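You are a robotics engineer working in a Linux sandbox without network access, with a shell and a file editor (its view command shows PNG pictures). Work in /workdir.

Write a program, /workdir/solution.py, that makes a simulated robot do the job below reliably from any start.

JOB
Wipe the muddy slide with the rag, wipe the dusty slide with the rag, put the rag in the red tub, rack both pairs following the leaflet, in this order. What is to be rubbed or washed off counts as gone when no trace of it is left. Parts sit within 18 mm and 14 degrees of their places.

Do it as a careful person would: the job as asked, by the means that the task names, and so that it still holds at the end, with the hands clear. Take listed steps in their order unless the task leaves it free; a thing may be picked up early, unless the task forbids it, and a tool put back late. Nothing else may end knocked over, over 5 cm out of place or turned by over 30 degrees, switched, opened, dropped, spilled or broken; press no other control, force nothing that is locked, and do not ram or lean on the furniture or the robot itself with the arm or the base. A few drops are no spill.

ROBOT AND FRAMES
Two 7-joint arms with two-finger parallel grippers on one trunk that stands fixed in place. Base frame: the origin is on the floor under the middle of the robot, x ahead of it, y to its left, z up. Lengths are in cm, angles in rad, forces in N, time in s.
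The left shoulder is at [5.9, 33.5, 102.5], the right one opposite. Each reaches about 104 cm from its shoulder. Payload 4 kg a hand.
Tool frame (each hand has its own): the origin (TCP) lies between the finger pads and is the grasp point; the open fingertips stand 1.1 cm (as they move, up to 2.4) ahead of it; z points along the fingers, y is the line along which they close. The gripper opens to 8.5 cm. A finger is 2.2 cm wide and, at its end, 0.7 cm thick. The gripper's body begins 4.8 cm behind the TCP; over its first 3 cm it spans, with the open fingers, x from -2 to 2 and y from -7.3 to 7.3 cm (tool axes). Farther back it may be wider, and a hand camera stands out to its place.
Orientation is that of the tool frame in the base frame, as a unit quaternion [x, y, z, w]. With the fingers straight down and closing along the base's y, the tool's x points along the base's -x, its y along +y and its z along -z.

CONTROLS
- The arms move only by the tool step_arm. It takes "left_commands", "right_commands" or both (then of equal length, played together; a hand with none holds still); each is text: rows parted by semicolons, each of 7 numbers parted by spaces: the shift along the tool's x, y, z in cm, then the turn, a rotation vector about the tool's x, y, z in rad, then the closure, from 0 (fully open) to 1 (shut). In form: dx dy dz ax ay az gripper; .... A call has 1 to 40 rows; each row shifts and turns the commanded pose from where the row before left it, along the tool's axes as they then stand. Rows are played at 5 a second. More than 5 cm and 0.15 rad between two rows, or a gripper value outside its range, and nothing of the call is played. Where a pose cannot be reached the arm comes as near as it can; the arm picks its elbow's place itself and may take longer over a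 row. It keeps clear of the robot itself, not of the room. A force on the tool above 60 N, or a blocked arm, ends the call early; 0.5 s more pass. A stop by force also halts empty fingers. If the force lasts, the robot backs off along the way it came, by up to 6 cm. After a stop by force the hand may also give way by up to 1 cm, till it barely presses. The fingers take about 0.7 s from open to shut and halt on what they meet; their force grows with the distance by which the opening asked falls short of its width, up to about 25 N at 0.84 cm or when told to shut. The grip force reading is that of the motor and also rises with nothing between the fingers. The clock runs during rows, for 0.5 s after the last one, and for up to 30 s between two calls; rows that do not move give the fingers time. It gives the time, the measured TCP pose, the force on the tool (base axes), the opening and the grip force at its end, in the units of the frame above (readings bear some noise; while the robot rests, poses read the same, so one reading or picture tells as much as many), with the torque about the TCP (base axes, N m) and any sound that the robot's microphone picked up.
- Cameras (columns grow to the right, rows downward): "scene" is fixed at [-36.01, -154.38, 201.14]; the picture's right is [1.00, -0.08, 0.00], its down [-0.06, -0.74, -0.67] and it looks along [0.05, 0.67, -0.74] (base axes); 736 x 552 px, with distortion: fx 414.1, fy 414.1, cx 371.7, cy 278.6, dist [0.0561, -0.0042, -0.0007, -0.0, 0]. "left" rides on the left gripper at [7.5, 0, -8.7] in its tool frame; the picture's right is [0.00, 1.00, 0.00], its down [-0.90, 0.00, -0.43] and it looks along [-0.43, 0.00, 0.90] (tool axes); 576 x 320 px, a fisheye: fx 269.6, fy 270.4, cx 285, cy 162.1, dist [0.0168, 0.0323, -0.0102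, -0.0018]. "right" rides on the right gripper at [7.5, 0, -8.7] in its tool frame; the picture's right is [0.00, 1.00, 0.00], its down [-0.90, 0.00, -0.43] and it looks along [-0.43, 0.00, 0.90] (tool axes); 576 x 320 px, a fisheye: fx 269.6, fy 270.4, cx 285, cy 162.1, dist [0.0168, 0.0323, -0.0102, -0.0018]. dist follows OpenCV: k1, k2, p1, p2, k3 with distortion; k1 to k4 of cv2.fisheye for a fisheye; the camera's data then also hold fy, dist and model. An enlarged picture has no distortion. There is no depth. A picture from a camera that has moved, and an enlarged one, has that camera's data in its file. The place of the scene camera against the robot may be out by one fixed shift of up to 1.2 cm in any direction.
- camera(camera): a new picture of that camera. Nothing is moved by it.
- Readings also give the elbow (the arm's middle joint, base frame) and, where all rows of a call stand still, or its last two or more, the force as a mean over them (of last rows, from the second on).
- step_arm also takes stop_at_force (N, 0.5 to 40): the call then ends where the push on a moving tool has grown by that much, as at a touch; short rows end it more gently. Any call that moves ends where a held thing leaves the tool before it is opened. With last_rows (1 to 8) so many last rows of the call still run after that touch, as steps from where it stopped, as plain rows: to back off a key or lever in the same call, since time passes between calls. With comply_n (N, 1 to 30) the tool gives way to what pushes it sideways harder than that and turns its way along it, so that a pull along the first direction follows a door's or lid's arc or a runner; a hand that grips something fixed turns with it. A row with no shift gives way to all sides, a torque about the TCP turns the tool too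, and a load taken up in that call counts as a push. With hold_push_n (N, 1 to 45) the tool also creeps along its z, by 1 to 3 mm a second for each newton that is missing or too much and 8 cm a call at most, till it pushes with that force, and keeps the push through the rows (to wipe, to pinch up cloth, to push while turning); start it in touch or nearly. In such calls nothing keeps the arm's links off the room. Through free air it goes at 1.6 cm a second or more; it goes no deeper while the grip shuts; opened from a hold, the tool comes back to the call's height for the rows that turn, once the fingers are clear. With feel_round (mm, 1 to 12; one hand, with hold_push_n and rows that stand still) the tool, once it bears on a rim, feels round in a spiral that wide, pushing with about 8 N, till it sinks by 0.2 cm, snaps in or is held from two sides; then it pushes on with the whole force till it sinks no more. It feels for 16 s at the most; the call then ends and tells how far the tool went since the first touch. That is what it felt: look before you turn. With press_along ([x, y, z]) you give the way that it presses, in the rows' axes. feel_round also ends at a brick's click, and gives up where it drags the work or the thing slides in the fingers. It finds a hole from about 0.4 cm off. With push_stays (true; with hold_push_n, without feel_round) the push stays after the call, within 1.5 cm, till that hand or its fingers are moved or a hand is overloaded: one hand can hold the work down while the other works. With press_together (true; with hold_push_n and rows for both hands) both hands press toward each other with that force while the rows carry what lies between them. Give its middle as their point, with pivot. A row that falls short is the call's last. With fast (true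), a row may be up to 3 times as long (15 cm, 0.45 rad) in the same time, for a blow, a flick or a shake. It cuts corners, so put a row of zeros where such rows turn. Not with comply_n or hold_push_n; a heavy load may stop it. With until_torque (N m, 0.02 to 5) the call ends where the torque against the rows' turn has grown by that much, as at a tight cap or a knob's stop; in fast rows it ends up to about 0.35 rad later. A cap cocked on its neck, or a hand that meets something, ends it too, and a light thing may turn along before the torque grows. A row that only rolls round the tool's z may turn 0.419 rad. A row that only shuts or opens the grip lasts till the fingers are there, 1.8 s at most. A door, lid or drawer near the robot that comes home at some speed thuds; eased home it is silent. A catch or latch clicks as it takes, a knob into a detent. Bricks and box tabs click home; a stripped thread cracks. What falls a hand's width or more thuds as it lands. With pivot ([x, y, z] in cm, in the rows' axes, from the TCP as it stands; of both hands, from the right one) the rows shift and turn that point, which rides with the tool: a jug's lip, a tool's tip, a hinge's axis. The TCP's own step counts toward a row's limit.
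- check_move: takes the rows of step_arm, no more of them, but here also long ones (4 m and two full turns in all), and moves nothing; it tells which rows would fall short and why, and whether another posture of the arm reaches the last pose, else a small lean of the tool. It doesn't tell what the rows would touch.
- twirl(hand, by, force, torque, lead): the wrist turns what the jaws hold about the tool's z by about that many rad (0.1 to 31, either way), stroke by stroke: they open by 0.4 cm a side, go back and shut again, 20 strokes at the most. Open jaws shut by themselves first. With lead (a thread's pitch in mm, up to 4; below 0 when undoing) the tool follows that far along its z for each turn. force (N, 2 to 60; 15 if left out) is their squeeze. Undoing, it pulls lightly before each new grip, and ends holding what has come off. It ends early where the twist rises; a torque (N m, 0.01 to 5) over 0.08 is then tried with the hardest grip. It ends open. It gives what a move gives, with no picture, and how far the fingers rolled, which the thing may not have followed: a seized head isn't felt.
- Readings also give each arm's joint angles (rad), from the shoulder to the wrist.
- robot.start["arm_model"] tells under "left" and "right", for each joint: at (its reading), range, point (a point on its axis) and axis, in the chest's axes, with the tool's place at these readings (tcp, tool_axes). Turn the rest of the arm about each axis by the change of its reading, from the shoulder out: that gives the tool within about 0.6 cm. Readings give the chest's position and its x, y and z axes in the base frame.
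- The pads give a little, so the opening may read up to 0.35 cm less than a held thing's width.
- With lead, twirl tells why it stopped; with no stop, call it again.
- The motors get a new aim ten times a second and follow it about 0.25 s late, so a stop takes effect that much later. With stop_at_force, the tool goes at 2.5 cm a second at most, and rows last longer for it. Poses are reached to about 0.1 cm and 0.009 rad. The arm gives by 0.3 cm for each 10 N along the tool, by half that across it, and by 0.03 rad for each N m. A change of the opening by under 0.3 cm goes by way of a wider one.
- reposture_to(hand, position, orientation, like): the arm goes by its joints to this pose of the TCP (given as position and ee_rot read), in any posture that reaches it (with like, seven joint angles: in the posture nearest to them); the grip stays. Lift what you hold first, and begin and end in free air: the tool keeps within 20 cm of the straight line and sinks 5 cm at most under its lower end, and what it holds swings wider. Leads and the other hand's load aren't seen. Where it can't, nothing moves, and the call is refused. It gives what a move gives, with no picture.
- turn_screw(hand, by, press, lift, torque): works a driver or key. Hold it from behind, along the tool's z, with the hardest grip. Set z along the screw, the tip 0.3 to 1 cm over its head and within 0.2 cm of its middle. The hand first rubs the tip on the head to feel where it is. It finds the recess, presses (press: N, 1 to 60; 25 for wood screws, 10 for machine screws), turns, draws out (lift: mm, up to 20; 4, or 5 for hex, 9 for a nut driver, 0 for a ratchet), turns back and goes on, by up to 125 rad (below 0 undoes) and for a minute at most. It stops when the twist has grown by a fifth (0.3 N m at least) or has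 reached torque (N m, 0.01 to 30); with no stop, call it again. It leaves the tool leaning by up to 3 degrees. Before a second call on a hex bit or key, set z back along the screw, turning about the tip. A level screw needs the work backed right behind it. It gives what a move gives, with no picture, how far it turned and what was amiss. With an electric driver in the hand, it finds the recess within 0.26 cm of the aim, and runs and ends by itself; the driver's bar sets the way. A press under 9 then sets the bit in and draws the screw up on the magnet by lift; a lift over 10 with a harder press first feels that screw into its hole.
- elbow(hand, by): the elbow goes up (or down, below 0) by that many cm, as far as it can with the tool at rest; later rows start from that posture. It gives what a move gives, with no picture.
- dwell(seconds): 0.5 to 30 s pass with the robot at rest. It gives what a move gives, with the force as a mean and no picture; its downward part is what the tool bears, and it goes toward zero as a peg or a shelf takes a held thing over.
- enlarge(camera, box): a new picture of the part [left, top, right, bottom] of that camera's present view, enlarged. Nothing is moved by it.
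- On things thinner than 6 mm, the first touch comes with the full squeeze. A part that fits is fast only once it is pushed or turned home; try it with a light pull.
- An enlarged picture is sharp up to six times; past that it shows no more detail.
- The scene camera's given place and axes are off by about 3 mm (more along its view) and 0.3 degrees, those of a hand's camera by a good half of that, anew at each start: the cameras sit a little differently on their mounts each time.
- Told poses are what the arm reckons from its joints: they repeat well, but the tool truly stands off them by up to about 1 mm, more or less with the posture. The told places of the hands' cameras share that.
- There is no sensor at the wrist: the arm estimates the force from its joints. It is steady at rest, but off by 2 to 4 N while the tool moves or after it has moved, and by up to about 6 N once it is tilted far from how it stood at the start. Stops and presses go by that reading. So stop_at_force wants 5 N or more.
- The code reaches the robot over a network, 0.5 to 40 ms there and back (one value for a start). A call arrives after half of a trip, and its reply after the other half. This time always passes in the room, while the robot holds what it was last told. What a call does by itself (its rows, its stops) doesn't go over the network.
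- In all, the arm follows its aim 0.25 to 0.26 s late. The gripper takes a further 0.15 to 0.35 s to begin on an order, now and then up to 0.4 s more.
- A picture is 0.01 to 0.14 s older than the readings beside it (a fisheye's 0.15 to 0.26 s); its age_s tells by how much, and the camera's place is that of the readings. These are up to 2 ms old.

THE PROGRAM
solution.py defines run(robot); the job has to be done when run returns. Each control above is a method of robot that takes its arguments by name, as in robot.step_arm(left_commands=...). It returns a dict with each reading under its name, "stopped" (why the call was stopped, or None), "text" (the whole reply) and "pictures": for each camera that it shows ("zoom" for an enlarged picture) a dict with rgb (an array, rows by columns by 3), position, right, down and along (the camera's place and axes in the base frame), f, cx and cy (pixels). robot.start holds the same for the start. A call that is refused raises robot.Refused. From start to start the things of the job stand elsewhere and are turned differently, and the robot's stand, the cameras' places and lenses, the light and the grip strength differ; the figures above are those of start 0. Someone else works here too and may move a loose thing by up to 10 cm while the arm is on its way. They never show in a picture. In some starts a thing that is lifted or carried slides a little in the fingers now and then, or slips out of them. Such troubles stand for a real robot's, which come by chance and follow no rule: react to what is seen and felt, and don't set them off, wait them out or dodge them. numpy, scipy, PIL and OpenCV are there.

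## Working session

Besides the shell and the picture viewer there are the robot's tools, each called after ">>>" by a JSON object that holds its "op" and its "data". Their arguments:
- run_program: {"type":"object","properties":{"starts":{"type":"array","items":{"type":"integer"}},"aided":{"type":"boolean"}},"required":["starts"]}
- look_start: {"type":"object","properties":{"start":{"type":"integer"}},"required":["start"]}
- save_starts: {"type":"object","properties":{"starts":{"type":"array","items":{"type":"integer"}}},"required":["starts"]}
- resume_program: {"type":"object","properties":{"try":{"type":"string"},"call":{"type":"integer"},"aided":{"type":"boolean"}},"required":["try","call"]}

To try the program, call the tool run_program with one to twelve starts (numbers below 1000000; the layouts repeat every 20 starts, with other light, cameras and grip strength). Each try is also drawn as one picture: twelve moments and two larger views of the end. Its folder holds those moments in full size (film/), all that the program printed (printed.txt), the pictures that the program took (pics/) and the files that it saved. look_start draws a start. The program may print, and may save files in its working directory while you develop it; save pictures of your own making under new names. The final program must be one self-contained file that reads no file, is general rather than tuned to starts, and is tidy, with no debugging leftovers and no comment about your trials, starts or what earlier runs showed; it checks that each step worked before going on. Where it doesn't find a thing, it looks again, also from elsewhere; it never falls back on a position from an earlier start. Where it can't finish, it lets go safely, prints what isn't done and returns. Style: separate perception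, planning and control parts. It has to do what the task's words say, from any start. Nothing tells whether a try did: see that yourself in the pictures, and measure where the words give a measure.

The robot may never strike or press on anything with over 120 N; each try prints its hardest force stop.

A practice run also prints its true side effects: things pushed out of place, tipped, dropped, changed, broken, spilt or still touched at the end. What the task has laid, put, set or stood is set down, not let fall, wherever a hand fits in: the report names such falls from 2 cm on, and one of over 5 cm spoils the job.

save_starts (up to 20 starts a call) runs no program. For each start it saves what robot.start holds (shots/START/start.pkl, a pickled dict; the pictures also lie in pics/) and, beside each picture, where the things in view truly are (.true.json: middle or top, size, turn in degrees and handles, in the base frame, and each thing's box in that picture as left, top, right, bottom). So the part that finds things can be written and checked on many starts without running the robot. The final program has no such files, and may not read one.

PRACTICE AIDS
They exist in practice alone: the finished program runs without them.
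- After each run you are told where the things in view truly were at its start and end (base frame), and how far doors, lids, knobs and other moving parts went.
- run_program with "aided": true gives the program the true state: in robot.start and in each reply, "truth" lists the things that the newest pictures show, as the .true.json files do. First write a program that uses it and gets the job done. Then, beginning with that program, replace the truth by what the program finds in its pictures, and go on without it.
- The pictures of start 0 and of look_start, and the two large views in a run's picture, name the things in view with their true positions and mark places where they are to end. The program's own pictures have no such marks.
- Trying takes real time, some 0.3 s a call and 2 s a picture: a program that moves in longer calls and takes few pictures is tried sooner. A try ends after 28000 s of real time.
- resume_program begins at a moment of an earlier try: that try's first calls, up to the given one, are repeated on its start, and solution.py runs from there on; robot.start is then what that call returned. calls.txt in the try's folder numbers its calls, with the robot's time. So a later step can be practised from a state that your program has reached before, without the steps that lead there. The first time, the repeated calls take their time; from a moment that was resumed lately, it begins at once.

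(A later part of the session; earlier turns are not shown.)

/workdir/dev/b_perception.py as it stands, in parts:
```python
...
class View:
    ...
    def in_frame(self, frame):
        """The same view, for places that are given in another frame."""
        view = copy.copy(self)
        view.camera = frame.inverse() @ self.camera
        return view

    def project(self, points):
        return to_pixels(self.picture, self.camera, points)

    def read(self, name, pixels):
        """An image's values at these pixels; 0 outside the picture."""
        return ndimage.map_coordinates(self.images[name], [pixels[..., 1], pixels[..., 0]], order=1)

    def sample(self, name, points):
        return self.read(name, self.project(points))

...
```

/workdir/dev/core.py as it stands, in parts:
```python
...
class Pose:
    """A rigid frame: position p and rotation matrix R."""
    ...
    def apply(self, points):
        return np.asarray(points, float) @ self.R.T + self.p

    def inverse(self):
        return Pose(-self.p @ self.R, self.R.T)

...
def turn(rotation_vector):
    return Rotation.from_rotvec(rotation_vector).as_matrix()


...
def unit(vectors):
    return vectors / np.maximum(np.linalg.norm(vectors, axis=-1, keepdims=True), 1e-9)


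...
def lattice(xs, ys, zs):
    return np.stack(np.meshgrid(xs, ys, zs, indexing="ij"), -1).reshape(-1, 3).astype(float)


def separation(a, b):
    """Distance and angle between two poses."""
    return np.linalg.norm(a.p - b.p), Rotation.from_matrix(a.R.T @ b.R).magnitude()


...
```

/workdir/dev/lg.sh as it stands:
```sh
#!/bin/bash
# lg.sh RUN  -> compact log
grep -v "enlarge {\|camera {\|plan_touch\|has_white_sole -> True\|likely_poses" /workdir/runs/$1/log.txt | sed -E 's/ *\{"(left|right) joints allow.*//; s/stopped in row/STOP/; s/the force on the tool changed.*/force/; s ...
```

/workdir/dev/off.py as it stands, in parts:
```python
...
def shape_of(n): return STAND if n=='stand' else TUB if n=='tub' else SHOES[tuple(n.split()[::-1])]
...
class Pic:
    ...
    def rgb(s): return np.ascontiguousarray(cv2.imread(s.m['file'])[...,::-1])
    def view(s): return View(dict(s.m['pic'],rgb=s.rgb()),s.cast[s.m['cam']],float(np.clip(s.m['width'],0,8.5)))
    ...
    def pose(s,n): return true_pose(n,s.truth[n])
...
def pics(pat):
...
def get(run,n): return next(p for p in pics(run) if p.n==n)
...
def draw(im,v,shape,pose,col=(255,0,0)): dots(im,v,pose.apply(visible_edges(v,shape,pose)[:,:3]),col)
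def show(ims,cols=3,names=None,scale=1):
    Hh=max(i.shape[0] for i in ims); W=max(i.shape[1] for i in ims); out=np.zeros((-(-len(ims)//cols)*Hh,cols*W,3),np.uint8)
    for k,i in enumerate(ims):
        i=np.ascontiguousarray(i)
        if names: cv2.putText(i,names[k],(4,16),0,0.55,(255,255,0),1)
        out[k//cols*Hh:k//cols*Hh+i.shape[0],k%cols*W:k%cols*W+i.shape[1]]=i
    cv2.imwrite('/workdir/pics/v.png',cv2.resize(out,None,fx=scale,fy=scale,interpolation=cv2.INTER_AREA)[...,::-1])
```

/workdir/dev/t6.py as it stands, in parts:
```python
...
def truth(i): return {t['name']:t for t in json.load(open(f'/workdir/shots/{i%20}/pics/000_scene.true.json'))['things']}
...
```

View /workdir/pics/v.png

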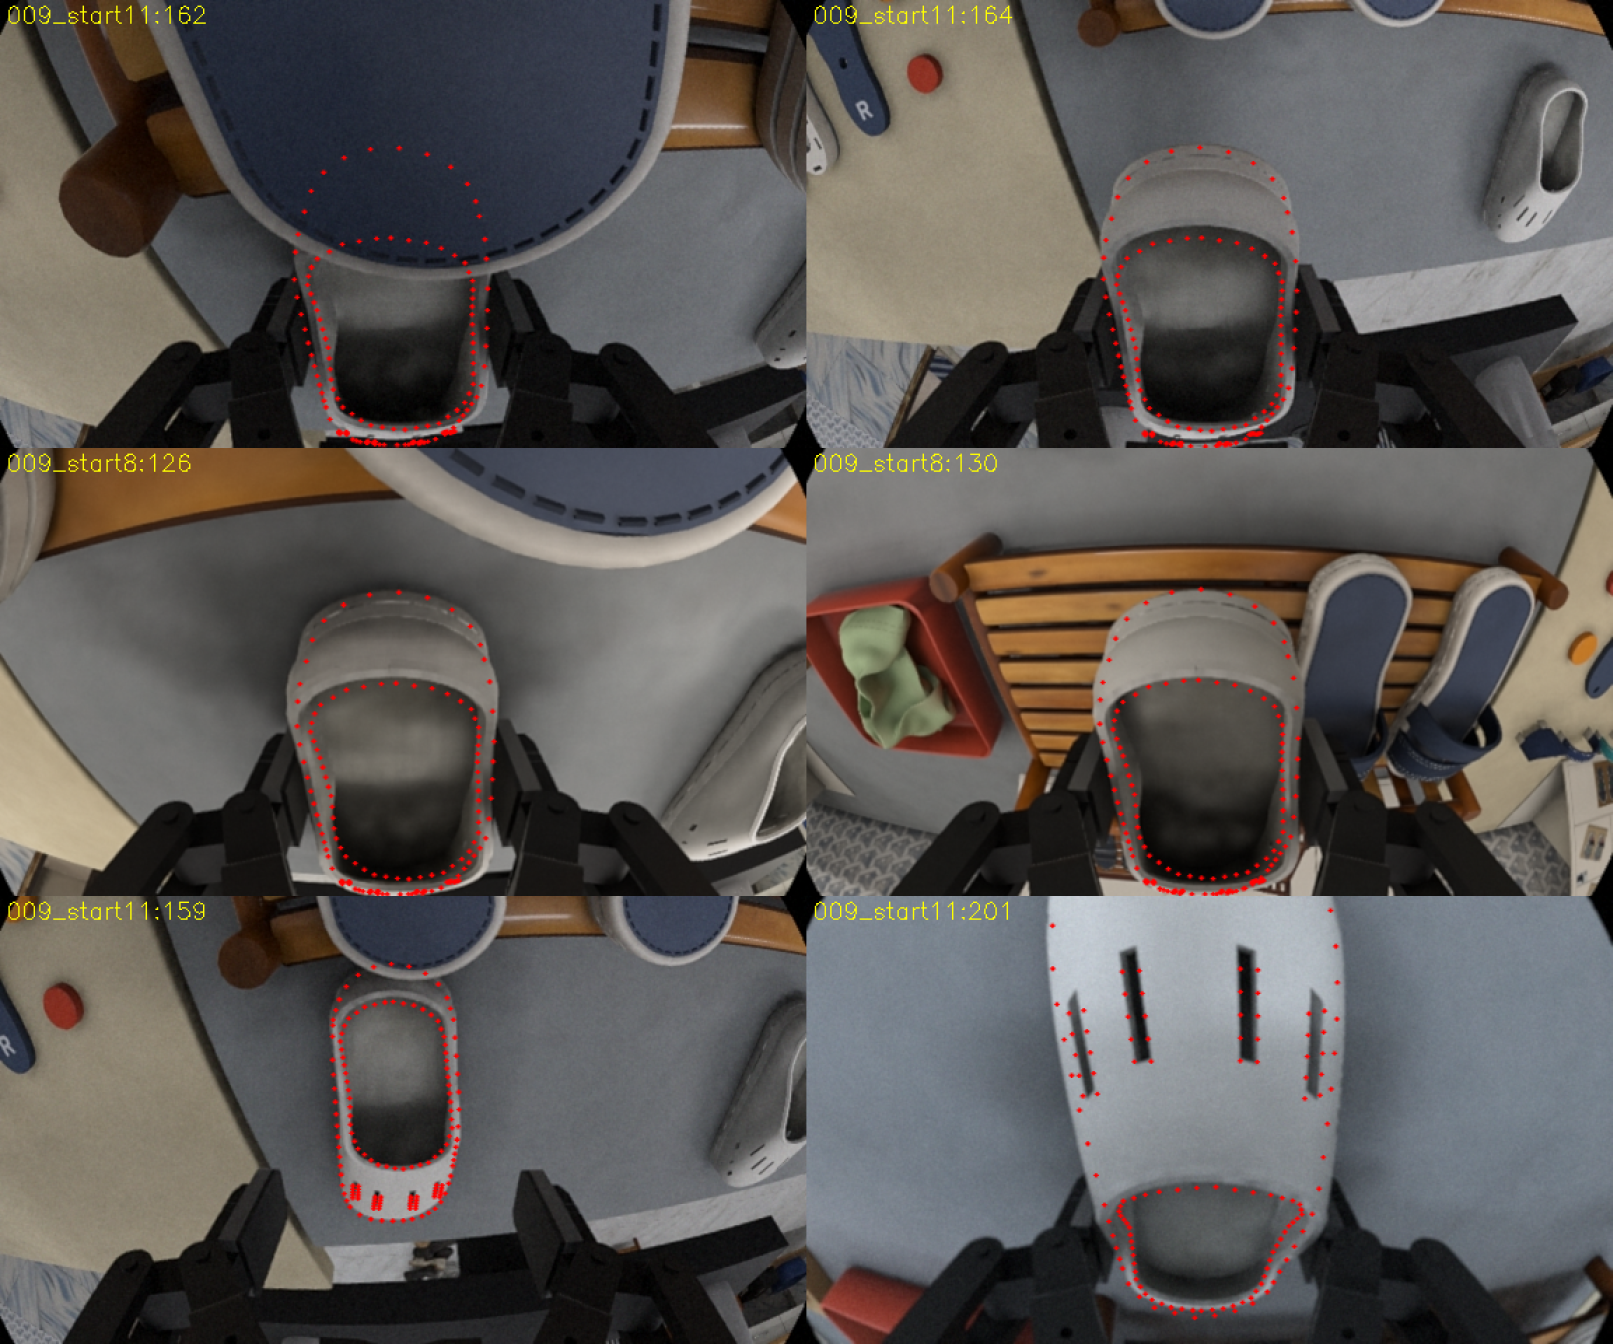

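```bash
cd /workdir/dev; ./lg.sh 009_start16 | awk '/>> rack . 4/{f=1} f' | grep -v "plan_transfer\|plan_carry\|lower ->" | cut -c1-150 | head -70
```

```text
 >> rack . 4
176 t300 make_way/move l 7 (49.93,20.45,101.10 y-0.2 s14) F [0.6, -0.7, -0.3] w 8.51 0.1 
177 t302 travel/move r 7 (47.12,-9.90,95.95 y-2.7 s12) F [-1.7, -2.0, -0.3] w 8.51 0.0 
 identify -> [right clog (52.67,-10.02,74.00 y177.1 s0) m0.91 s1.00 c0.86 ERR [-0.13 0.08 -0.05] 0.1 tilt 0]
 TRUTH right clog [51.5, -16.0, 76.6] -176.0 0 
179 t304 travel/move r 8 (56.27,-9.99,84.38 y-3.2 s20) F [-1.1, 1.8, 2.2] w 7.87 0.1 
 align -> [right clog (53.09,-9.43,74.00 y177.4 s0) m0.15 s1.00 c0.17 ERR [ 1.59 6.57 -0.05] -6.6 tilt 0]
 TRUTH right clog [51.3, -17.0, 76.6] -176.0 0 
181 t306 rise/move r 4 (56.28,-9.97,89.05 y-3.2 s20) F [-0.2, -0.3, -1.2] w 7.87 0.0 
 >> rack . 4
182 t308 travel/move r 6 (47.23,-9.76,95.93 y-3.3 s12) F [-2.9, -0.3, 1.7] w 8.51 0.0 
 identify -> [right clog (53.34,-10.77,74.00 y-176.5 s0) m0.06 s1.00 c-0.13 ERR [ 2.04 6.23 -0.05] -0.5 tilt 0]
 identify -> [right clog (51.15,-16.98,74.00 y-176.4 s0) m0.85 s1.00 c0.89 ERR [-0.15 0.02 -0.05] -0.4 tilt 0]
186 t310 travel/move r 3 (45.70,-16.78,95.91 y-2.7 s12) F [-2.4, 1.2, 0.3] w 8.51 0.1 
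 identify -> [right clog (51.17,-16.99,74.00 y-175.8 s0) m0.91 s1.00 c0.85 ERR [-0.13 0.01 -0.05] 0.2 tilt 0]
 >> rack . 4
188 t311 travel/move r 3 (45.70,-17.37,95.86 y4.3 s12) F [-0.9, 0.9, -0.5] w 8.48 0.0 
 identify -> [right clog (51.08,-17.03,74.00 y-175.9 s0) m0.91 s1.00 c0.86 ERR [-0.22 -0.03 -0.05] 0.1 tilt 0]
190 t314 travel/move r 8 (54.65,-16.46,84.42 y4.0 s20) F [-0.7, -0.8, -0.9] w 7.92 0.1 
 align -> [right clog (51.38,-16.92,74.00 y-176.1 s0) m0.84 s1.00 c0.81 ERR [ 0.08 0.08 -0.05] -0.1 tilt 0]
192 t318 move_shoe/lower r 17 (54.69,-16.48,76.93 y4.0 s20) F [-0.5, -1.4, -0.6] w 7.92 0.0 
193 t319 move_shoe/set_fingers r 4 (54.69,-16.47,76.95 y4.1 s20) F [-0.6, -0.2, 0.0] w 5.76 30.4 
 align -> [right clog (-2.17,0.23,3.91 y179.8 s19) m0.54 s0.78 c0.53]
 TRUTH right clog [51.2, -17.1, 86.0] -176.0 1 
195 t321 move_shoe/move r 6 (54.63,-16.54,86.40 y4.4 s20) F [1.0, -0.3, -0.2] w 5.76 30.6 
 align -> [right clog (-2.57,0.23,4.31 y179.9 s18) m0.54 s0.80 c0.31]
 follow_held -> [right clog (-2.79,0.24,4.52 y179.7 s17) m0.56 s0.82 c0.34]
 TRUTH right clog [56.4, -16.2, 76.6] -119.0 0 
197 t325 move_shoe/move r 29 (60.49,-13.42,86.52 y75.2 s4) F [-0.7, 2.4, 0.7] w 0.0 17.1 STOP 13 (right hand): the held thing left the tool; the comma
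198 t326 rise/move r 4 (60.53,-13.46,88.94 y75.2 s4) F [-0.2, -0.5, 0.3] w 0.0 16.8 
 >> rack . 4
199 t330 travel/move r 13 (45.59,-17.43,95.78 y4.2 s12) F [-0.7, 1.0, -0.1] w 8.51 0.0 
 identify -> [right clog (49.93,-18.28,74.00 y-2.1 s0) m0.13 s1.00 c0.51 ERR [-6.47 -2.08 -0.05] 116.9 tilt 0]
 identify -> [right clog (56.44,-16.40,74.00 y-119.4 s0) m0.89 s1.00 c0.89 ERR [ 0.04 -0.2 -0.05] -0.4 tilt 0]
203 t332 travel/move r 3 (51.00,-16.77,95.90 y4.2 s12) F [-1.2, 0.4, 1.4] w 8.51 0.0 
 identify -> [right clog (56.46,-16.37,74.00 y-119.3 s0) m0.91 s1.00 c0.87 ERR [ 0.06 -0.17 -0.05] -0.3 tilt 0]
 >> rack . 4
205 t333 make_way/move l 2 (49.95,24.10,100.99 y-0.2 s14) F [-0.1, 0.0, 0.6] w 8.51 0.0 
206 t338 travel/move r 20 (59.21,-11.62,95.76 y-119.4 s12) F [-2.5, -1.2, 0.3] w 8.48 0.1 
 identify -> [right clog (56.32,-16.51,74.00 y-119.2 s0) m0.93 s1.00 c0.90 ERR [-0.08 -0.31 -0.05] -0.2 tilt 0]
208 t339 travel/move r 5 (57.68,-13.40,84.41 y-119.5 s10) F [-1.7, 1.7, 1.2] w 7.92 0.1 
 align -> [right clog (56.37,-16.57,74.00 y-119.1 s0) m0.96 s1.00 c0.90 ERR [-0.03 -0.37 -0.05] -0.1 tilt 0]
210 t344 move_shoe/lower r 18 (57.68,-13.46,76.91 y-118.9 s10) F [-2.8, -0.8, 0.3] w 7.92 0.0 
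211 t346 move_shoe/set_fingers r 4 (57.69,-13.45,76.96 y-118.9 s10) F [-2.6, -1.1, 0.9] w 5.79 30.4 
 align -> [right clog (2.79,-0.37,3.56 y0.3 s9) m0.95 s0.74 c0.86]
 TRUTH right clog [58.5, -12.7, 76.6] -113.0 0 
213 t349 move_shoe/move r 6 (57.77,-13.40,85.35 y-119.2 s10) F [-0.9, 0.8, -1.2] w 0.0 24.3 STOP 6 (right hand): the held thing left the tool; the com
214 t350 rise/move r 4 (57.75,-13.39,88.99 y-119.2 s10) F [-0.8, 1.6, -2.0] w 0.0 24.2 
 >> rack . 4
215 t352 travel/move r 3 (59.00,-11.80,95.92 y-119.2 s12) F [-1.2, 0.8, -0.1] w 8.51 0.1 
 identify -> [right clog (58.47,-12.98,74.00 y-112.4 s0) m0.97 s0.84 c0.90 ERR [-0.03 -0.28 -0.05] 0.6 tilt 0]
217 t357 travel/move r 23 (53.36,-14.90,95.88 y21.5 s12) F [-1.7, 0.7, -0.6] w 8.51 0.1 
 identify -> [right clog (58.50,-12.80,74.00 y-112.7 s0) m0.91 s1.00 c0.88 ERR [ 0. -0.1 -0.05] 0.3 tilt 0]
 >> rack . 4
219 t359 travel/move r 2 (53.49,-14.82,95.84 y21.5 s12) F [-0.1, 1.8, 1.0] w 8.51 0.1 
 identify -> [right clog (58.48,-12.83,74.00 y-112.7 s0) m0.91 s1.00 c0.88 ERR [-0.02 -0.13 -0.05] 0.3 tilt 0]
221 t364 travel/move r 23 (59.50,-9.51,84.42 y-112.8 s10) F [-0.7, 1.6, 0.4] w 7.92 0.0 
 align -> [right clog (58.50,-12.99,74.00 y-112.5 s0) m0.96 s1.00 c0.90 ERR [-0. -0.29 -0.05] 0.5 tilt 0]
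223 t368 move_shoe/lower r 18 (59.62,-9.61,76.82 y-112.7 s10) F [-1.6, 0.8, -0.1] w 7.92 0.0 
224 t370 move_shoe/set_fingers r 4 (59.59,-9.56,76.95 y-112.7 s10) F [-1.6, 0.5, 1.3] w 5.76 30.4 
 align -> [right clog (3.04,-0.38,3.60 y0.0 s9) m0.95 s0.73 c0.84]
 TRUTH right clog [58.6, -12.8, 84.9] -113.0 1 
226 t372 move_shoe/move r 6 (59.60,-9.69,85.25 y-112.6 s10) F [-1.1, 0.8, -0.6] w 5.76 30.7 
 align -> [right clog (3.04,-0.38,3.59 y0.1 s9) m0.93 s0.73 c0.83]
 follow_held -> [right clog (3.04,-0.38,3.60 y0.0 s9) m0.95 s0.73 c0.84]
 TRUTH right clog [72.7, -8.7, 85.1] -1.0 0 
228 t376 move_shoe/move r 18 (69.41,-8.95,85.48 y-0.4 s10) F [-2.1, 2.0, 0.5] w 5.76 30.6 
 align -> [right clog (2.97,-0.35,3.59 y0.2 s9) m0.89 s0.73 c0.81]
 follow_held -> [right clog (3.04,-0.38,3.60 y0.0 s9) m0.95 s0.73 c0.84]
 align -> [stand (76.07,3.35,74.00 y-0.5 s0) m0.92 s0.06 c0.09 ERR [ 0.07 -0.15 -0. ] -0.5 tilt 0]
```

```bash
cd /workdir/dev; cat > t10.py <<'E'
from off import *
# true in-hand pose along each carry
for p in pics(sys.argv[1]):
    if not (p.why.endswith('move_shoe/look') or 'check_hold' in p.why): continue
    tool=p.tool(); n=min((n for n in p.truth if ' ' in n),key=lambda n:np.linalg.norm(np.array(p.truth[n]['centre'])-tool.p))
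    c=tool.inverse().apply(p.truth[n]['centre'])
    if 'check_hold' not in p.why: c0=c; print(); print(p.name,n,end=' ')
    else: print((c-c0).round(1),p.truth[n]['tilt'],end=' ')
E
python t10.py '00[89]_*' | grep -E "[ -]0\.[3-9]|[1-9]\.|\] +[2-9]|\] +[0-9][0-9]"; cat > t9.py <<'E'
from off import *
ims=[];names=[]
for run,n,name in (('009_start8',188,'right slide'),('009_start8',190,'right slide'),('009_start8',179,'right slide'),('009_start8',185,'right slide')):
    p=get(run,n); v=p.view(); im=p.rgb()
    draw(im,v,shape_of(name),p.pose(name)); ims+= [im]; names+=[p.name]
for run in ('009_start1','009_start3'):
  for p in [p for p in pics(run) if 'check_hold' in p.why][1:4:2]:
    v=p.view(); im=p.rgb(); name=min((n for n in p.truth if ' ' in n),key=lambda n:np.linalg.norm(np.array(p.truth[n]['centre'])-p.tool().p))
    draw(im,v,shape_of(name),p.pose(name)); ims+= [im]; names+=[p.name]
show(ims,2,names,1.2)
E
python t9.py
```

```text
Traceback (most recent call last):
  File "/workdir/dev/t10.py", line 8, in <module>
    else: print((c-c0).round(1),p.truth[n]['tilt'],end=' ')
                   ^^
NameError: name 'c0' is not defined. Did you mean: 'c'?
```

View /workdir/pics/v.png

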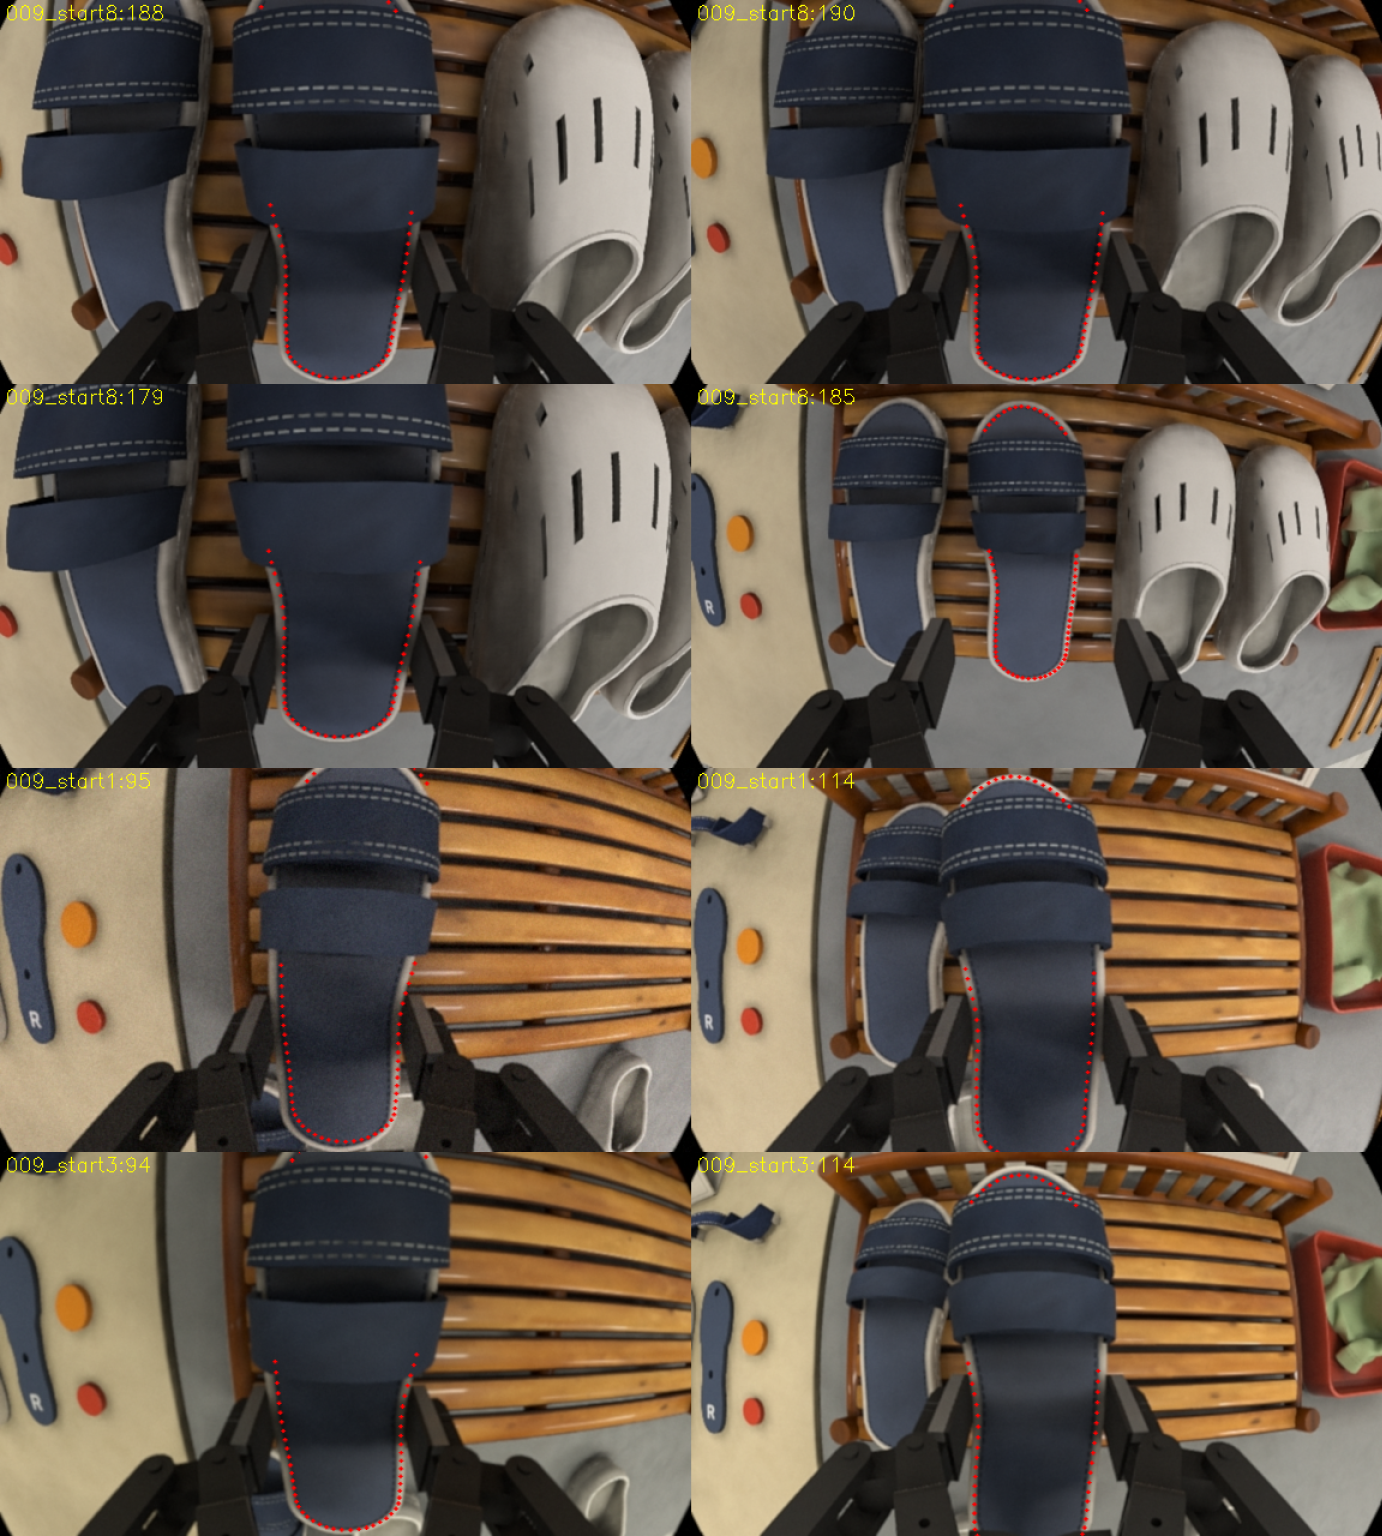

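```bash
cd /workdir/dev; cat > t10.py <<'E'
from off import *
def carries(pat):
    cur=[]
    for p in pics(pat):
        w=p.m['why']
        if not ('check_hold' in w or (w[-2:]==['move_shoe','look'])): continue
        if 'check_hold' not in w or (cur and cur[0].run!=p.run):
            if len(cur)>1 and 'check_hold' not in cur[0].why: yield cur
            cur=[]
        cur.append(p)
    if len(cur)>1: yield cur
def held(p): return min((n for n in p.truth if ' ' in n),key=lambda n:np.linalg.norm(np.array(p.truth[n]['centre'])-p.tool().p))
if __name__=='__main__':
  for c in carries(sys.argv[1]):
    n=held(c[0]); f=lambda p:p.tool().inverse().apply(p.truth[n]['centre'])
    d=[(f(p)-f(c[0])) for p in c[1:]]; t=[p.truth[n]['tilt'] for p in c]
    if np.abs(d).max()>.25 or max(t)>1: print(c[0].name,n,np.round(d,1).tolist(),t)
E
python t10.py '00[6789]_*'; grep -h "TRUTH.*\(slide\|clog\)" ../runs/00[6789]_*/log.txt | awk '$NF>1' | head -20
```

```text
009_start1:91 left slide [[-0.0, 0.0, -0.0], [0.1, 0.1, 0.6]] [0, 0, 4]
009_start1:110 right slide [[-0.1, 0.0, 0.0], [-0.0, -0.0, 0.3]] [0, 0, 3]
009_start13:128 left clog [[-0.0, 0.1, 0.1], [-0.5, -0.0, 0.1]] [0, 1, 3]
009_start16:122 left slide [[0.1, -0.0, -0.1], [0.1, 0.1, 0.3]] [0, 0, 2]
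        TRUTH left slide [73.0, 10.6, 83.7] -3.0 4 
        TRUTH left slide [74.9, 11.1, 83.8] -2.0 4 
        TRUTH right slide [72.8, 3.3, 87.9] 2.0 3 
        TRUTH right slide [74.8, 2.8, 87.9] 2.0 4 
        TRUTH left clog [68.1, 14.2, 88.9] -2.0 3 
        TRUTH left clog [69.8, 14.4, 88.0] -3.0 18 
        TRUTH left clog [69.7, 14.4, 81.3] -2.0 2 
        TRUTH left clog [69.5, -1.0, 90.5] 0.0 10 
        TRUTH left clog [69.5, -0.9, 82.3] 0.0 10 
        TRUTH right clog [70.4, -8.9, 86.3] -2.0 6 
        TRUTH right clog [70.4, -8.9, 81.9] -2.0 6 
        TRUTH left slide [73.0, 15.9, 84.0] -2.0 2 
        TRUTH left slide [74.9, 15.8, 84.0] -2.0 3 
        TRUTH left clog [74.6, -0.6, 89.9] -1.0 3 
        TRUTH left clog [74.6, -0.5, 81.4] -1.0 2 
        TRUTH left clog [69.8, 4.2, 90.1] 0.0 2 
        TRUTH right slide [70.4, 19.0, 84.1] 0.0 5 
```

```bash
cd /workdir/dev; ./lg.sh 009_start13 | awk '/^127 /{f=1} f' | head -22 | cut -c1-150; grep -l "left clog .69.5, -1.0, 90.5" ../runs/*/log.txt;  ./lg.sh 009_start14 | awk '/>> rack . 3/{f=1} f' | grep -A16 "move_shoe/set_fingers" | cut -c1-150
```

```text
127 t221 move_shoe/set_fingers l 4 (52.26,26.08,77.07 y-2.3 s15) F [-0.6, -0.9, -1.1] w 5.8 20.1 
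 align -> [left clog (-2.09,-0.33,3.98 y179.9 s16) m0.62 s0.79 c0.32]
 plan_carry -> 89.41
 TRUTH left clog [49.1, 26.5, 88.9] 177.0 1 
129 t223 move_shoe/move l 7 (52.38,26.10,89.48 y-2.7 s15) F [0.8, -0.9, 0.0] w 5.8 20.3 
 align -> [left clog (-2.04,-0.35,3.98 y-179.4 s16) m0.61 s0.80 c0.40]
 follow_held -> [left clog (-2.09,-0.33,3.98 y179.9 s16) m0.62 s0.79 c0.32]
 TRUTH left clog [68.1, 14.2, 88.9] -2.0 3 
131 t229 move_shoe/move l 28 (64.34,14.50,89.31 y180.0 s15) F [-0.8, 2.2, -2.1] w 5.72 18.7 
 align -> [left clog (-2.72,-0.31,3.86 y179.8 s15) m0.49 s0.76 c0.53]
 follow_held -> [left clog (-2.94,-0.35,3.52 y179.9 s0) m0.51 s0.54 c0.40]
 align -> [stand (70.92,18.64,74.00 y-0.4 s0) m0.91 s0.21 c0.41 ERR [-0.08 0.14 -0. ] -0.4 tilt 0]
 TRUTH left clog [69.8, 14.4, 88.0] -3.0 18 
133 t232 move_shoe/move l 4 (66.38,14.70,89.41 y179.7 s1) F [-0.2, 0.1, -1.0] w 5.72 19.2 
 TRUTH left clog [69.7, 14.4, 81.3] -2.0 2 
134 t236 move_shoe/lower l 22 (66.29,14.69,81.78 y179.2 s0) F [0.5, 0.5, 0.6] w 5.69 19.0 STOP 20 (left hand): force
 lower -> 0.04
 TRUTH left clog [69.8, 14.3, 81.2] -3.0 0 
135 t238 release/set_fingers l 4 (66.39,14.70,81.77 y179.2 s0) F [0.3, 0.4, -0.6] w 6.59 0.1 
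136 t239 rise/move l 5 (66.32,14.71,89.04 y179.1 s0) F [0.3, 0.3, -0.2] w 6.59 0.1 
 >> check_stand .
137 t245 travel/move l 26 (65.69,18.56,104.82 y0.2 s12) F [-1.1, 0.8, -0.7] w 8.5 0.0 
../runs/009_start14/log.txt
128 t227 move_shoe/set_fingers l 4 (51.91,11.88,76.92 y9.5 s15) F [-0.7, -0.1, 0.7] w 5.77 21.6 
 align -> [left clog (-2.26,-0.34,3.56 y-180.0 s15) m0.61 s0.79 c0.43]
 plan_carry -> 90.41
 TRUTH left clog [48.5, 11.5, 90.0] -170.0 1 
130 t229 move_shoe/move l 7 (51.96,11.82,90.43 y9.7 s15) F [-0.4, -0.8, 0.8] w 5.77 21.6 
 align -> [left clog (-2.14,-0.39,3.51 y-179.7 s15) m0.61 s0.77 c0.48]
 follow_held -> [left clog (-2.26,-0.34,3.56 y-180.0 s15) m0.61 s0.79 c0.43]
 TRUTH left clog [67.7, -0.8, 90.2] 1.0 0 
132 t235 move_shoe/move l 30 (64.21,-0.62,90.54 y-179.7 s15) F [-0.4, -1.1, 0.5] w 5.77 22.1 
 align -> [left clog (-1.77,-0.41,3.78 y179.9 s19) m0.43 s0.79 c-0.02]
 follow_held -> [left clog (-1.34,-0.35,4.88 y179.8 s25) m0.52 s0.82 c0.00]
 align -> [stand (70.83,3.25,74.00 y0.3 s0) m0.91 s0.21 c0.39 ERR [-0.17 -0.25 0. ] 0.3 tilt 0]
 TRUTH left clog [69.5, -1.0, 90.5] 0.0 10 
134 t237 move_shoe/move l 3 (66.01,-0.81,90.32 y-179.9 s25) F [-0.6, -0.9, -1.0] w 5.77 21.7 
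 TRUTH left clog [69.5, -0.9, 82.3] 0.0 10 
135 t242 move_shoe/lower l 22 (65.97,-0.70,82.07 y179.8 s25) F [-0.7, 1.9, 3.3] w 5.77 21.7 STOP 22 (left hand): force
 lower -> -0.43
--
149 t265 move_shoe/set_fingers r 4 (54.78,-9.69,77.07 y3.4 s20) F [-0.4, 0.7, 3.7] w 5.8 21.7 
 align -> [right clog (-2.49,0.27,4.20 y-179.7 s17) m0.46 s0.81 c0.37]
 plan_carry -> 86.45
 TRUTH right clog [51.4, -10.2, 85.9] -177.0 0 
151 t267 move_shoe/move r 6 (54.76,-9.76,86.42 y3.5 s20) F [0.7, 0.0, -0.3] w 5.8 22.2 
 align -> [right clog (-2.42,0.32,4.23 y-179.7 s17) m0.57 s0.84 c0.23]
 follow_held -> [right clog (-2.49,0.27,4.20 y-179.7 s17) m0.46 s0.81 c0.37]
 TRUTH right clog [67.9, -8.5, 86.0] -1.0 0 
153 t273 move_shoe/move r 29 (64.43,-8.69,86.47 y179.5 s20) F [-0.4, 1.2, 1.1] w 5.8 22.0 
 align -> [right clog (-2.29,0.30,3.81 y-179.6 s17) m0.40 s0.80 c0.86]
 follow_held -> [right clog (-0.65,0.31,5.34 y-179.7 s23) m0.51 s0.88 c-0.01]
 align -> [stand (71.08,3.41,74.00 y-1.4 s0) m0.46 s0.12 c0.15 ERR [ 0.08 -0.09 0. ] -1.4 tilt 0]
 TRUTH right clog [70.4, -8.9, 86.3] -2.0 6 
155 t275 move_shoe/move r 2 (66.91,-9.01,86.47 y178.6 s26) F [0.5, 1.0, 1.4] w 5.8 22.2 
 TRUTH right clog [70.4, -8.9, 81.9] -2.0 6 
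156 t278 move_shoe/lower r 13 (66.89,-8.97,82.05 y178.6 s26) F [0.6, 1.3, 2.4] w 5.8 22.1 
 lower -> -0.93
```

```bash
cd /workdir/dev; cat > t11.py <<'E'
from off import *
from t10 import carries, held
from scipy.optimize import minimize
def slip_between(before, now, shape, pose, pen=0.02):
    points = pose.apply(shape.surface)
    points = points[np.argsort(np.linalg.norm(points - before.camera.p, axis=1))]
    points = points[np.unique(before.project(points) // 4, axis=0, return_index=True)[1]]
    points = points[before.sample("clear", points) > 0.99]

    def slip(change):
        return Pose([change[0], 0.0, change[1]], turn([0.0, change[2] / 7, 0.0]))

    def misfit(change, name):
        pixels = now.project(slip(change).apply(points))
        likeness = unit(pattern[name]) @ unit(now.read(name, pixels) * now.read("clear", pixels))
        return pen * np.linalg.norm(change) - likeness

    pattern = {name: before.sample(name, points) for name in ("coarse", "fine")}
    start = min(lattice(np.arange(-2, 2.1, 0.4), np.arange(-0.8, 1.3, 0.4), np.arange(-2.4, 2.5, 0.6)), key=partial(misfit, name="coarse"))
    found = minimize(misfit, start, ("fine",), "Nelder-Mead", options={"initial_simplex": start + 0.3 * np.eye(4, 3), "xatol": 0.02, "fatol": 1e-3})
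    return slip(found.x), -found.fun, -misfit(np.zeros(3),"fine")
def prep(p):
    v=p.view(); L=v.images['light']
    for n,s in (('coarse',3.0),('fine',1.2)):
        v.images[n]=np.tanh((cv2.GaussianBlur(L,(0,0),s)-cv2.GaussianBlur(L,(0,0),2.2*s))/0.08)
    return v.in_frame(p.tool())
if __name__=='__main__':
  C=list(carries(sys.argv[1])); E=[]
  for c in C:
    n=held(c[0]); f=lambda p:p.tool().inverse().apply(p.truth[n]['centre']); b=prep(c[0]); pose=c[0].tool().inverse()@c[0].pose(n)
    for p in c[1:]:
        t0=time.time(); s,m,m0=slip_between(b,prep(p),shape_of(n),pose); d=s.apply(f(c[0]))-f(c[0]); pit=np.degrees(Rotation.from_matrix(s.R).as_rotvec()[1]); e=np.r_[(d-(f(p)-f(c[0])))[[0,2]],abs(pit)-p.truth[n]['tilt'],m]; E.append(e)
        if np.abs(e[:2]).max()>.25 or abs(e[2])>1.6 or p.truth[n]['tilt']>1 or m<.55: print(p.name,n,'heel' if pose.R[0,0]<0 else 'toe','true',(f(p)-f(c[0])).round(1),p.truth[n]['tilt'],'est',d.round(1),round(pit,1),'m',round(m,2),round(m0,2),round(time.time()-t0,2))
  print(len(E),np.mean(E,0).round(2),np.std(E,0).round(2),np.min(E,0).round(2),np.max(E,0).round(2))
  # larger slips: pairs from different grasps
  rng=np.random.default_rng(0); k=0
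  for _ in range(2000):
    a,b=(C[i] for i in rng.choice(len(C),2,replace=False)); n=held(a[0])
    if held(b[0])!=n: continue
    pa=a[0].tool().inverse()@a[0].pose(n); pb=b[0].tool().inverse()@b[0].pose(n); t=pb@pa.inverse()
    if separation(pa,pb)[1]>.35 or (separation(pa,pb)[0]<.7 and separation(pa,pb)[1]<.12): continue
    s,m,m0=slip_between(prep(a[0]),prep(b[-1]),shape_of(n),pa); g=lambda s:np.r_[s.p[[0,2]],np.degrees(Rotation.from_matrix(s.R).as_rotvec()[1])].round(1)
    print(n,'heel' if pa.R[0,0]<0 else 'toe',g(t),g(s),round(m,2),round(m0,2)); k+=1
    if k>20: break
E
time python t11.py '00[89]_*'
```

```text
009_start1:95 left slide toe true [0.1 0.1 0.6] 4 est [0.1 0.  1.4] -0.9 m 0.31 0.06 0.27
009_start1:114 right slide toe true [-0.  -0.   0.3] 3 est [-0.   0.   1.2] -0.9 m 0.42 -0.01 0.24
009_start1:133 left clog toe true [0. 0. 0.] 0 est [-0.2 -0.  -0. ] 2.0 m 0.55 0.51 0.36
009_start11:166 left clog heel true [0.  0.1 0. ] 0 est [-0.1  0.   0.2] 2.5 m 0.51 0.46 0.21
009_start11:205 right clog toe true [-0.2 -0.   0.1] 0 est [ 0.1  0.  -0. ] 0.2 m 0.75 0.69 0.31
009_start13:132 left clog heel true [-0.5 -0.   0.1] 3 est [-0.5  0.  -0. ] 0.3 m 0.47 0.24 0.3
009_start16:126 left slide toe true [0.1 0.1 0.3] 2 est [ 0.2 -0.   0.9] -8.1 m 0.31 0.15 0.82
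009_start8:110 right slide toe true [ 0.1 -0.   0.1] 1 est [-0.   0.   1.2] -7.5 m 0.35 0.07 0.48
009_start9:128 left clog heel true [-0.  -0.   0.1] 0 est [-0.1  0.   0. ] -1.6 m 0.7 0.66 0.25
103 [-0.01  0.03  0.09  0.83] [0.07 0.18 1.13 0.14] [-0.22 -0.16 -3.11  0.31] [0.29 1.08 6.5  0.98]
left slide toe [ 0.3  0.4 -9.8] [ 0.   0.4 -9.7] 0.21 -0.02
right slide toe [ -0.   -0.  -14.6] [ 0.1  0.3 -6.6] 0.16 0.11
right slide toe [0.5 0.2 4.5] [ 0.2 -0.1  3.7] 0.61 0.26
left clog toe [ 0.  -0.2 10.2] [0.2 0.6 8.9] 0.19 0.07
right slide toe [-1.4 -0.  -9.9] [-1.2  1.2 -5.6] 0.27 -0.01
left slide toe [-0.3 -0.2  9.7] [-0.8 -0.6 16. ] 0.28 0.05
right slide toe [ 1.2 -0.2 14.7] [ 1.1  0.5 14. ] 0.36 0.01
right slide toe [  0.1   0.2 -10. ] [  1.1   0.1 -18.4] 0.18 0.05
right clog heel [ 0.4 -0.   4.9] [ 0.  -0.1  4.6] 0.56 0.28
right slide toe [ -1.2  -0.7 -19.8] [ -1.5  -0.5 -10.7] 0.17 0.08
left slide toe [-0.2 -0.3 10.1] [-0.7  0.5  6.7] 0.3 0.11
left slide toe [-0.1 -0.2 15.4] [ 0.   0.1 14.5] 0.15 0.1
left slide toe [ -3.2  -0.3 -10.1] [-2.1 -0.4  0.6] 0.04 0.02
left slide toe [ -3.   -0.5 -14.7] [-1.8  1.   6.8] 0.09 0.05
right slide toe [  0.2   0.3 -19.9] [-1.1 -0.2 -8.8] 0.07 0.11
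right slide toe [-0.1 -0.2 14.8] [-0.4  0.5 10.7] 0.34 -0.06
right clog toe [ -0.1   0.2 -15.1] [ -0.6   0.3 -12.6] 0.47 -0.07
left slide toe [ 3.5  0.  -0. ] [ 2.   0.6 -8.8] 0.06 0.02
left slide toe [  0.2   0.3 -10.1] [ 0.1 -0.1  0.7] 0.15 0.1
right slide toe [  0.2   0.1 -20. ] [ 1.3 -0.2  8.2] 0.12 0.03
right clog toe [ -0.2   0.1 -14.6] [  0.    0.1 -15.5] 0.73 -0.04
real	0m53.426s
user	0m50.698s
sys	0m0.201s
```

```bash
cd /workdir/dev; cat > t9.py <<'E'
from off import *
from t10 import *
ims=[];names=[]
for c in carries('009_*'):
    if c[-1].name in ('009_start1:95','009_start16:126','009_start8:110','009_start13:132'):
        a,b=c[0].rgb(),c[-1].rgb(); g=lambda i:(255*(i[...,1]/255.)**.6).astype(np.uint8)
        ims+=[b,np.dstack([g(a),g(b),g(b)])]; names+=[c[-1].name]*2; print(c[-1].name,c[0].m['width'],c[-1].m['width'])
show(ims,2,names,1.2)
E
python t9.py; ./lg.sh 009_start1 | awk '/^90 /{f=1} f' | head -18 | cut -c1-150
```

```text
009_start1:95 5.36 5.24
009_start13:132 5.8 5.72
009_start16:126 5.41 5.28
009_start8:110 5.33 5.28
90 t170 move_shoe/set_fingers l 4 (49.51,-2.77,76.76 y2.1 s15) F [0.1, -0.8, 0.8] w 5.36 22.6 
 align -> [left slide (1.49,0.21,3.59 y1.1 s14) m0.91 s0.69 c0.95]
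 plan_carry -> 84.21
 TRUTH left slide [52.0, -3.0, 84.3] 3.0 0 
92 t172 move_shoe/move l 5 (49.52,-2.78,84.22 y2.5 s15) F [-0.7, 0.2, -0.5] w 5.36 23.0 
 align -> [left slide (0.83,0.20,4.15 y0.9 s16) m0.84 s0.87 c0.89]
 follow_held -> [left slide (1.60,0.17,3.61 y0.8 s15) m0.94 s0.70 c0.92]
 TRUTH left slide [73.0, 10.6, 83.7] -3.0 4 
94 t176 move_shoe/move l 10 (70.26,11.02,84.17 y-0.1 s15) F [-0.8, 0.4, -2.7] w 5.24 20.7 
 align -> [left slide (1.42,0.12,3.86 y2.3 s15) m0.97 s0.72 c0.86]
 follow_held -> [left slide (1.49,0.21,3.59 y1.1 s14) m0.91 s0.69 c0.95]
 align -> [stand (76.04,-1.20,74.00 y0.1 s0) m0.69 s0.46 c0.69 ERR [ 0.04 0.3 -0. ] 0.1 tilt 0]
 TRUTH left slide [74.9, 11.1, 83.8] -2.0 4 
96 t177 move_shoe/move l 2 (72.17,11.54,84.24 y0.4 s15) F [1.4, 0.3, -0.9] w 5.24 21.1 
 TRUTH left slide [74.8, 11.1, 81.5] -3.0 0 
97 t179 move_shoe/lower l 12 (72.15,11.50,81.83 y0.1 s15) F [-1.0, -0.7, 1.1] w 5.24 20.8 STOP 9 (left hand): force
 lower -> 0.52
98 t181 release/set_fingers l 4 (72.08,11.50,81.75 y0.1 s15) F [-1.0, 0.9, -1.4] w 6.19 0.0 
```

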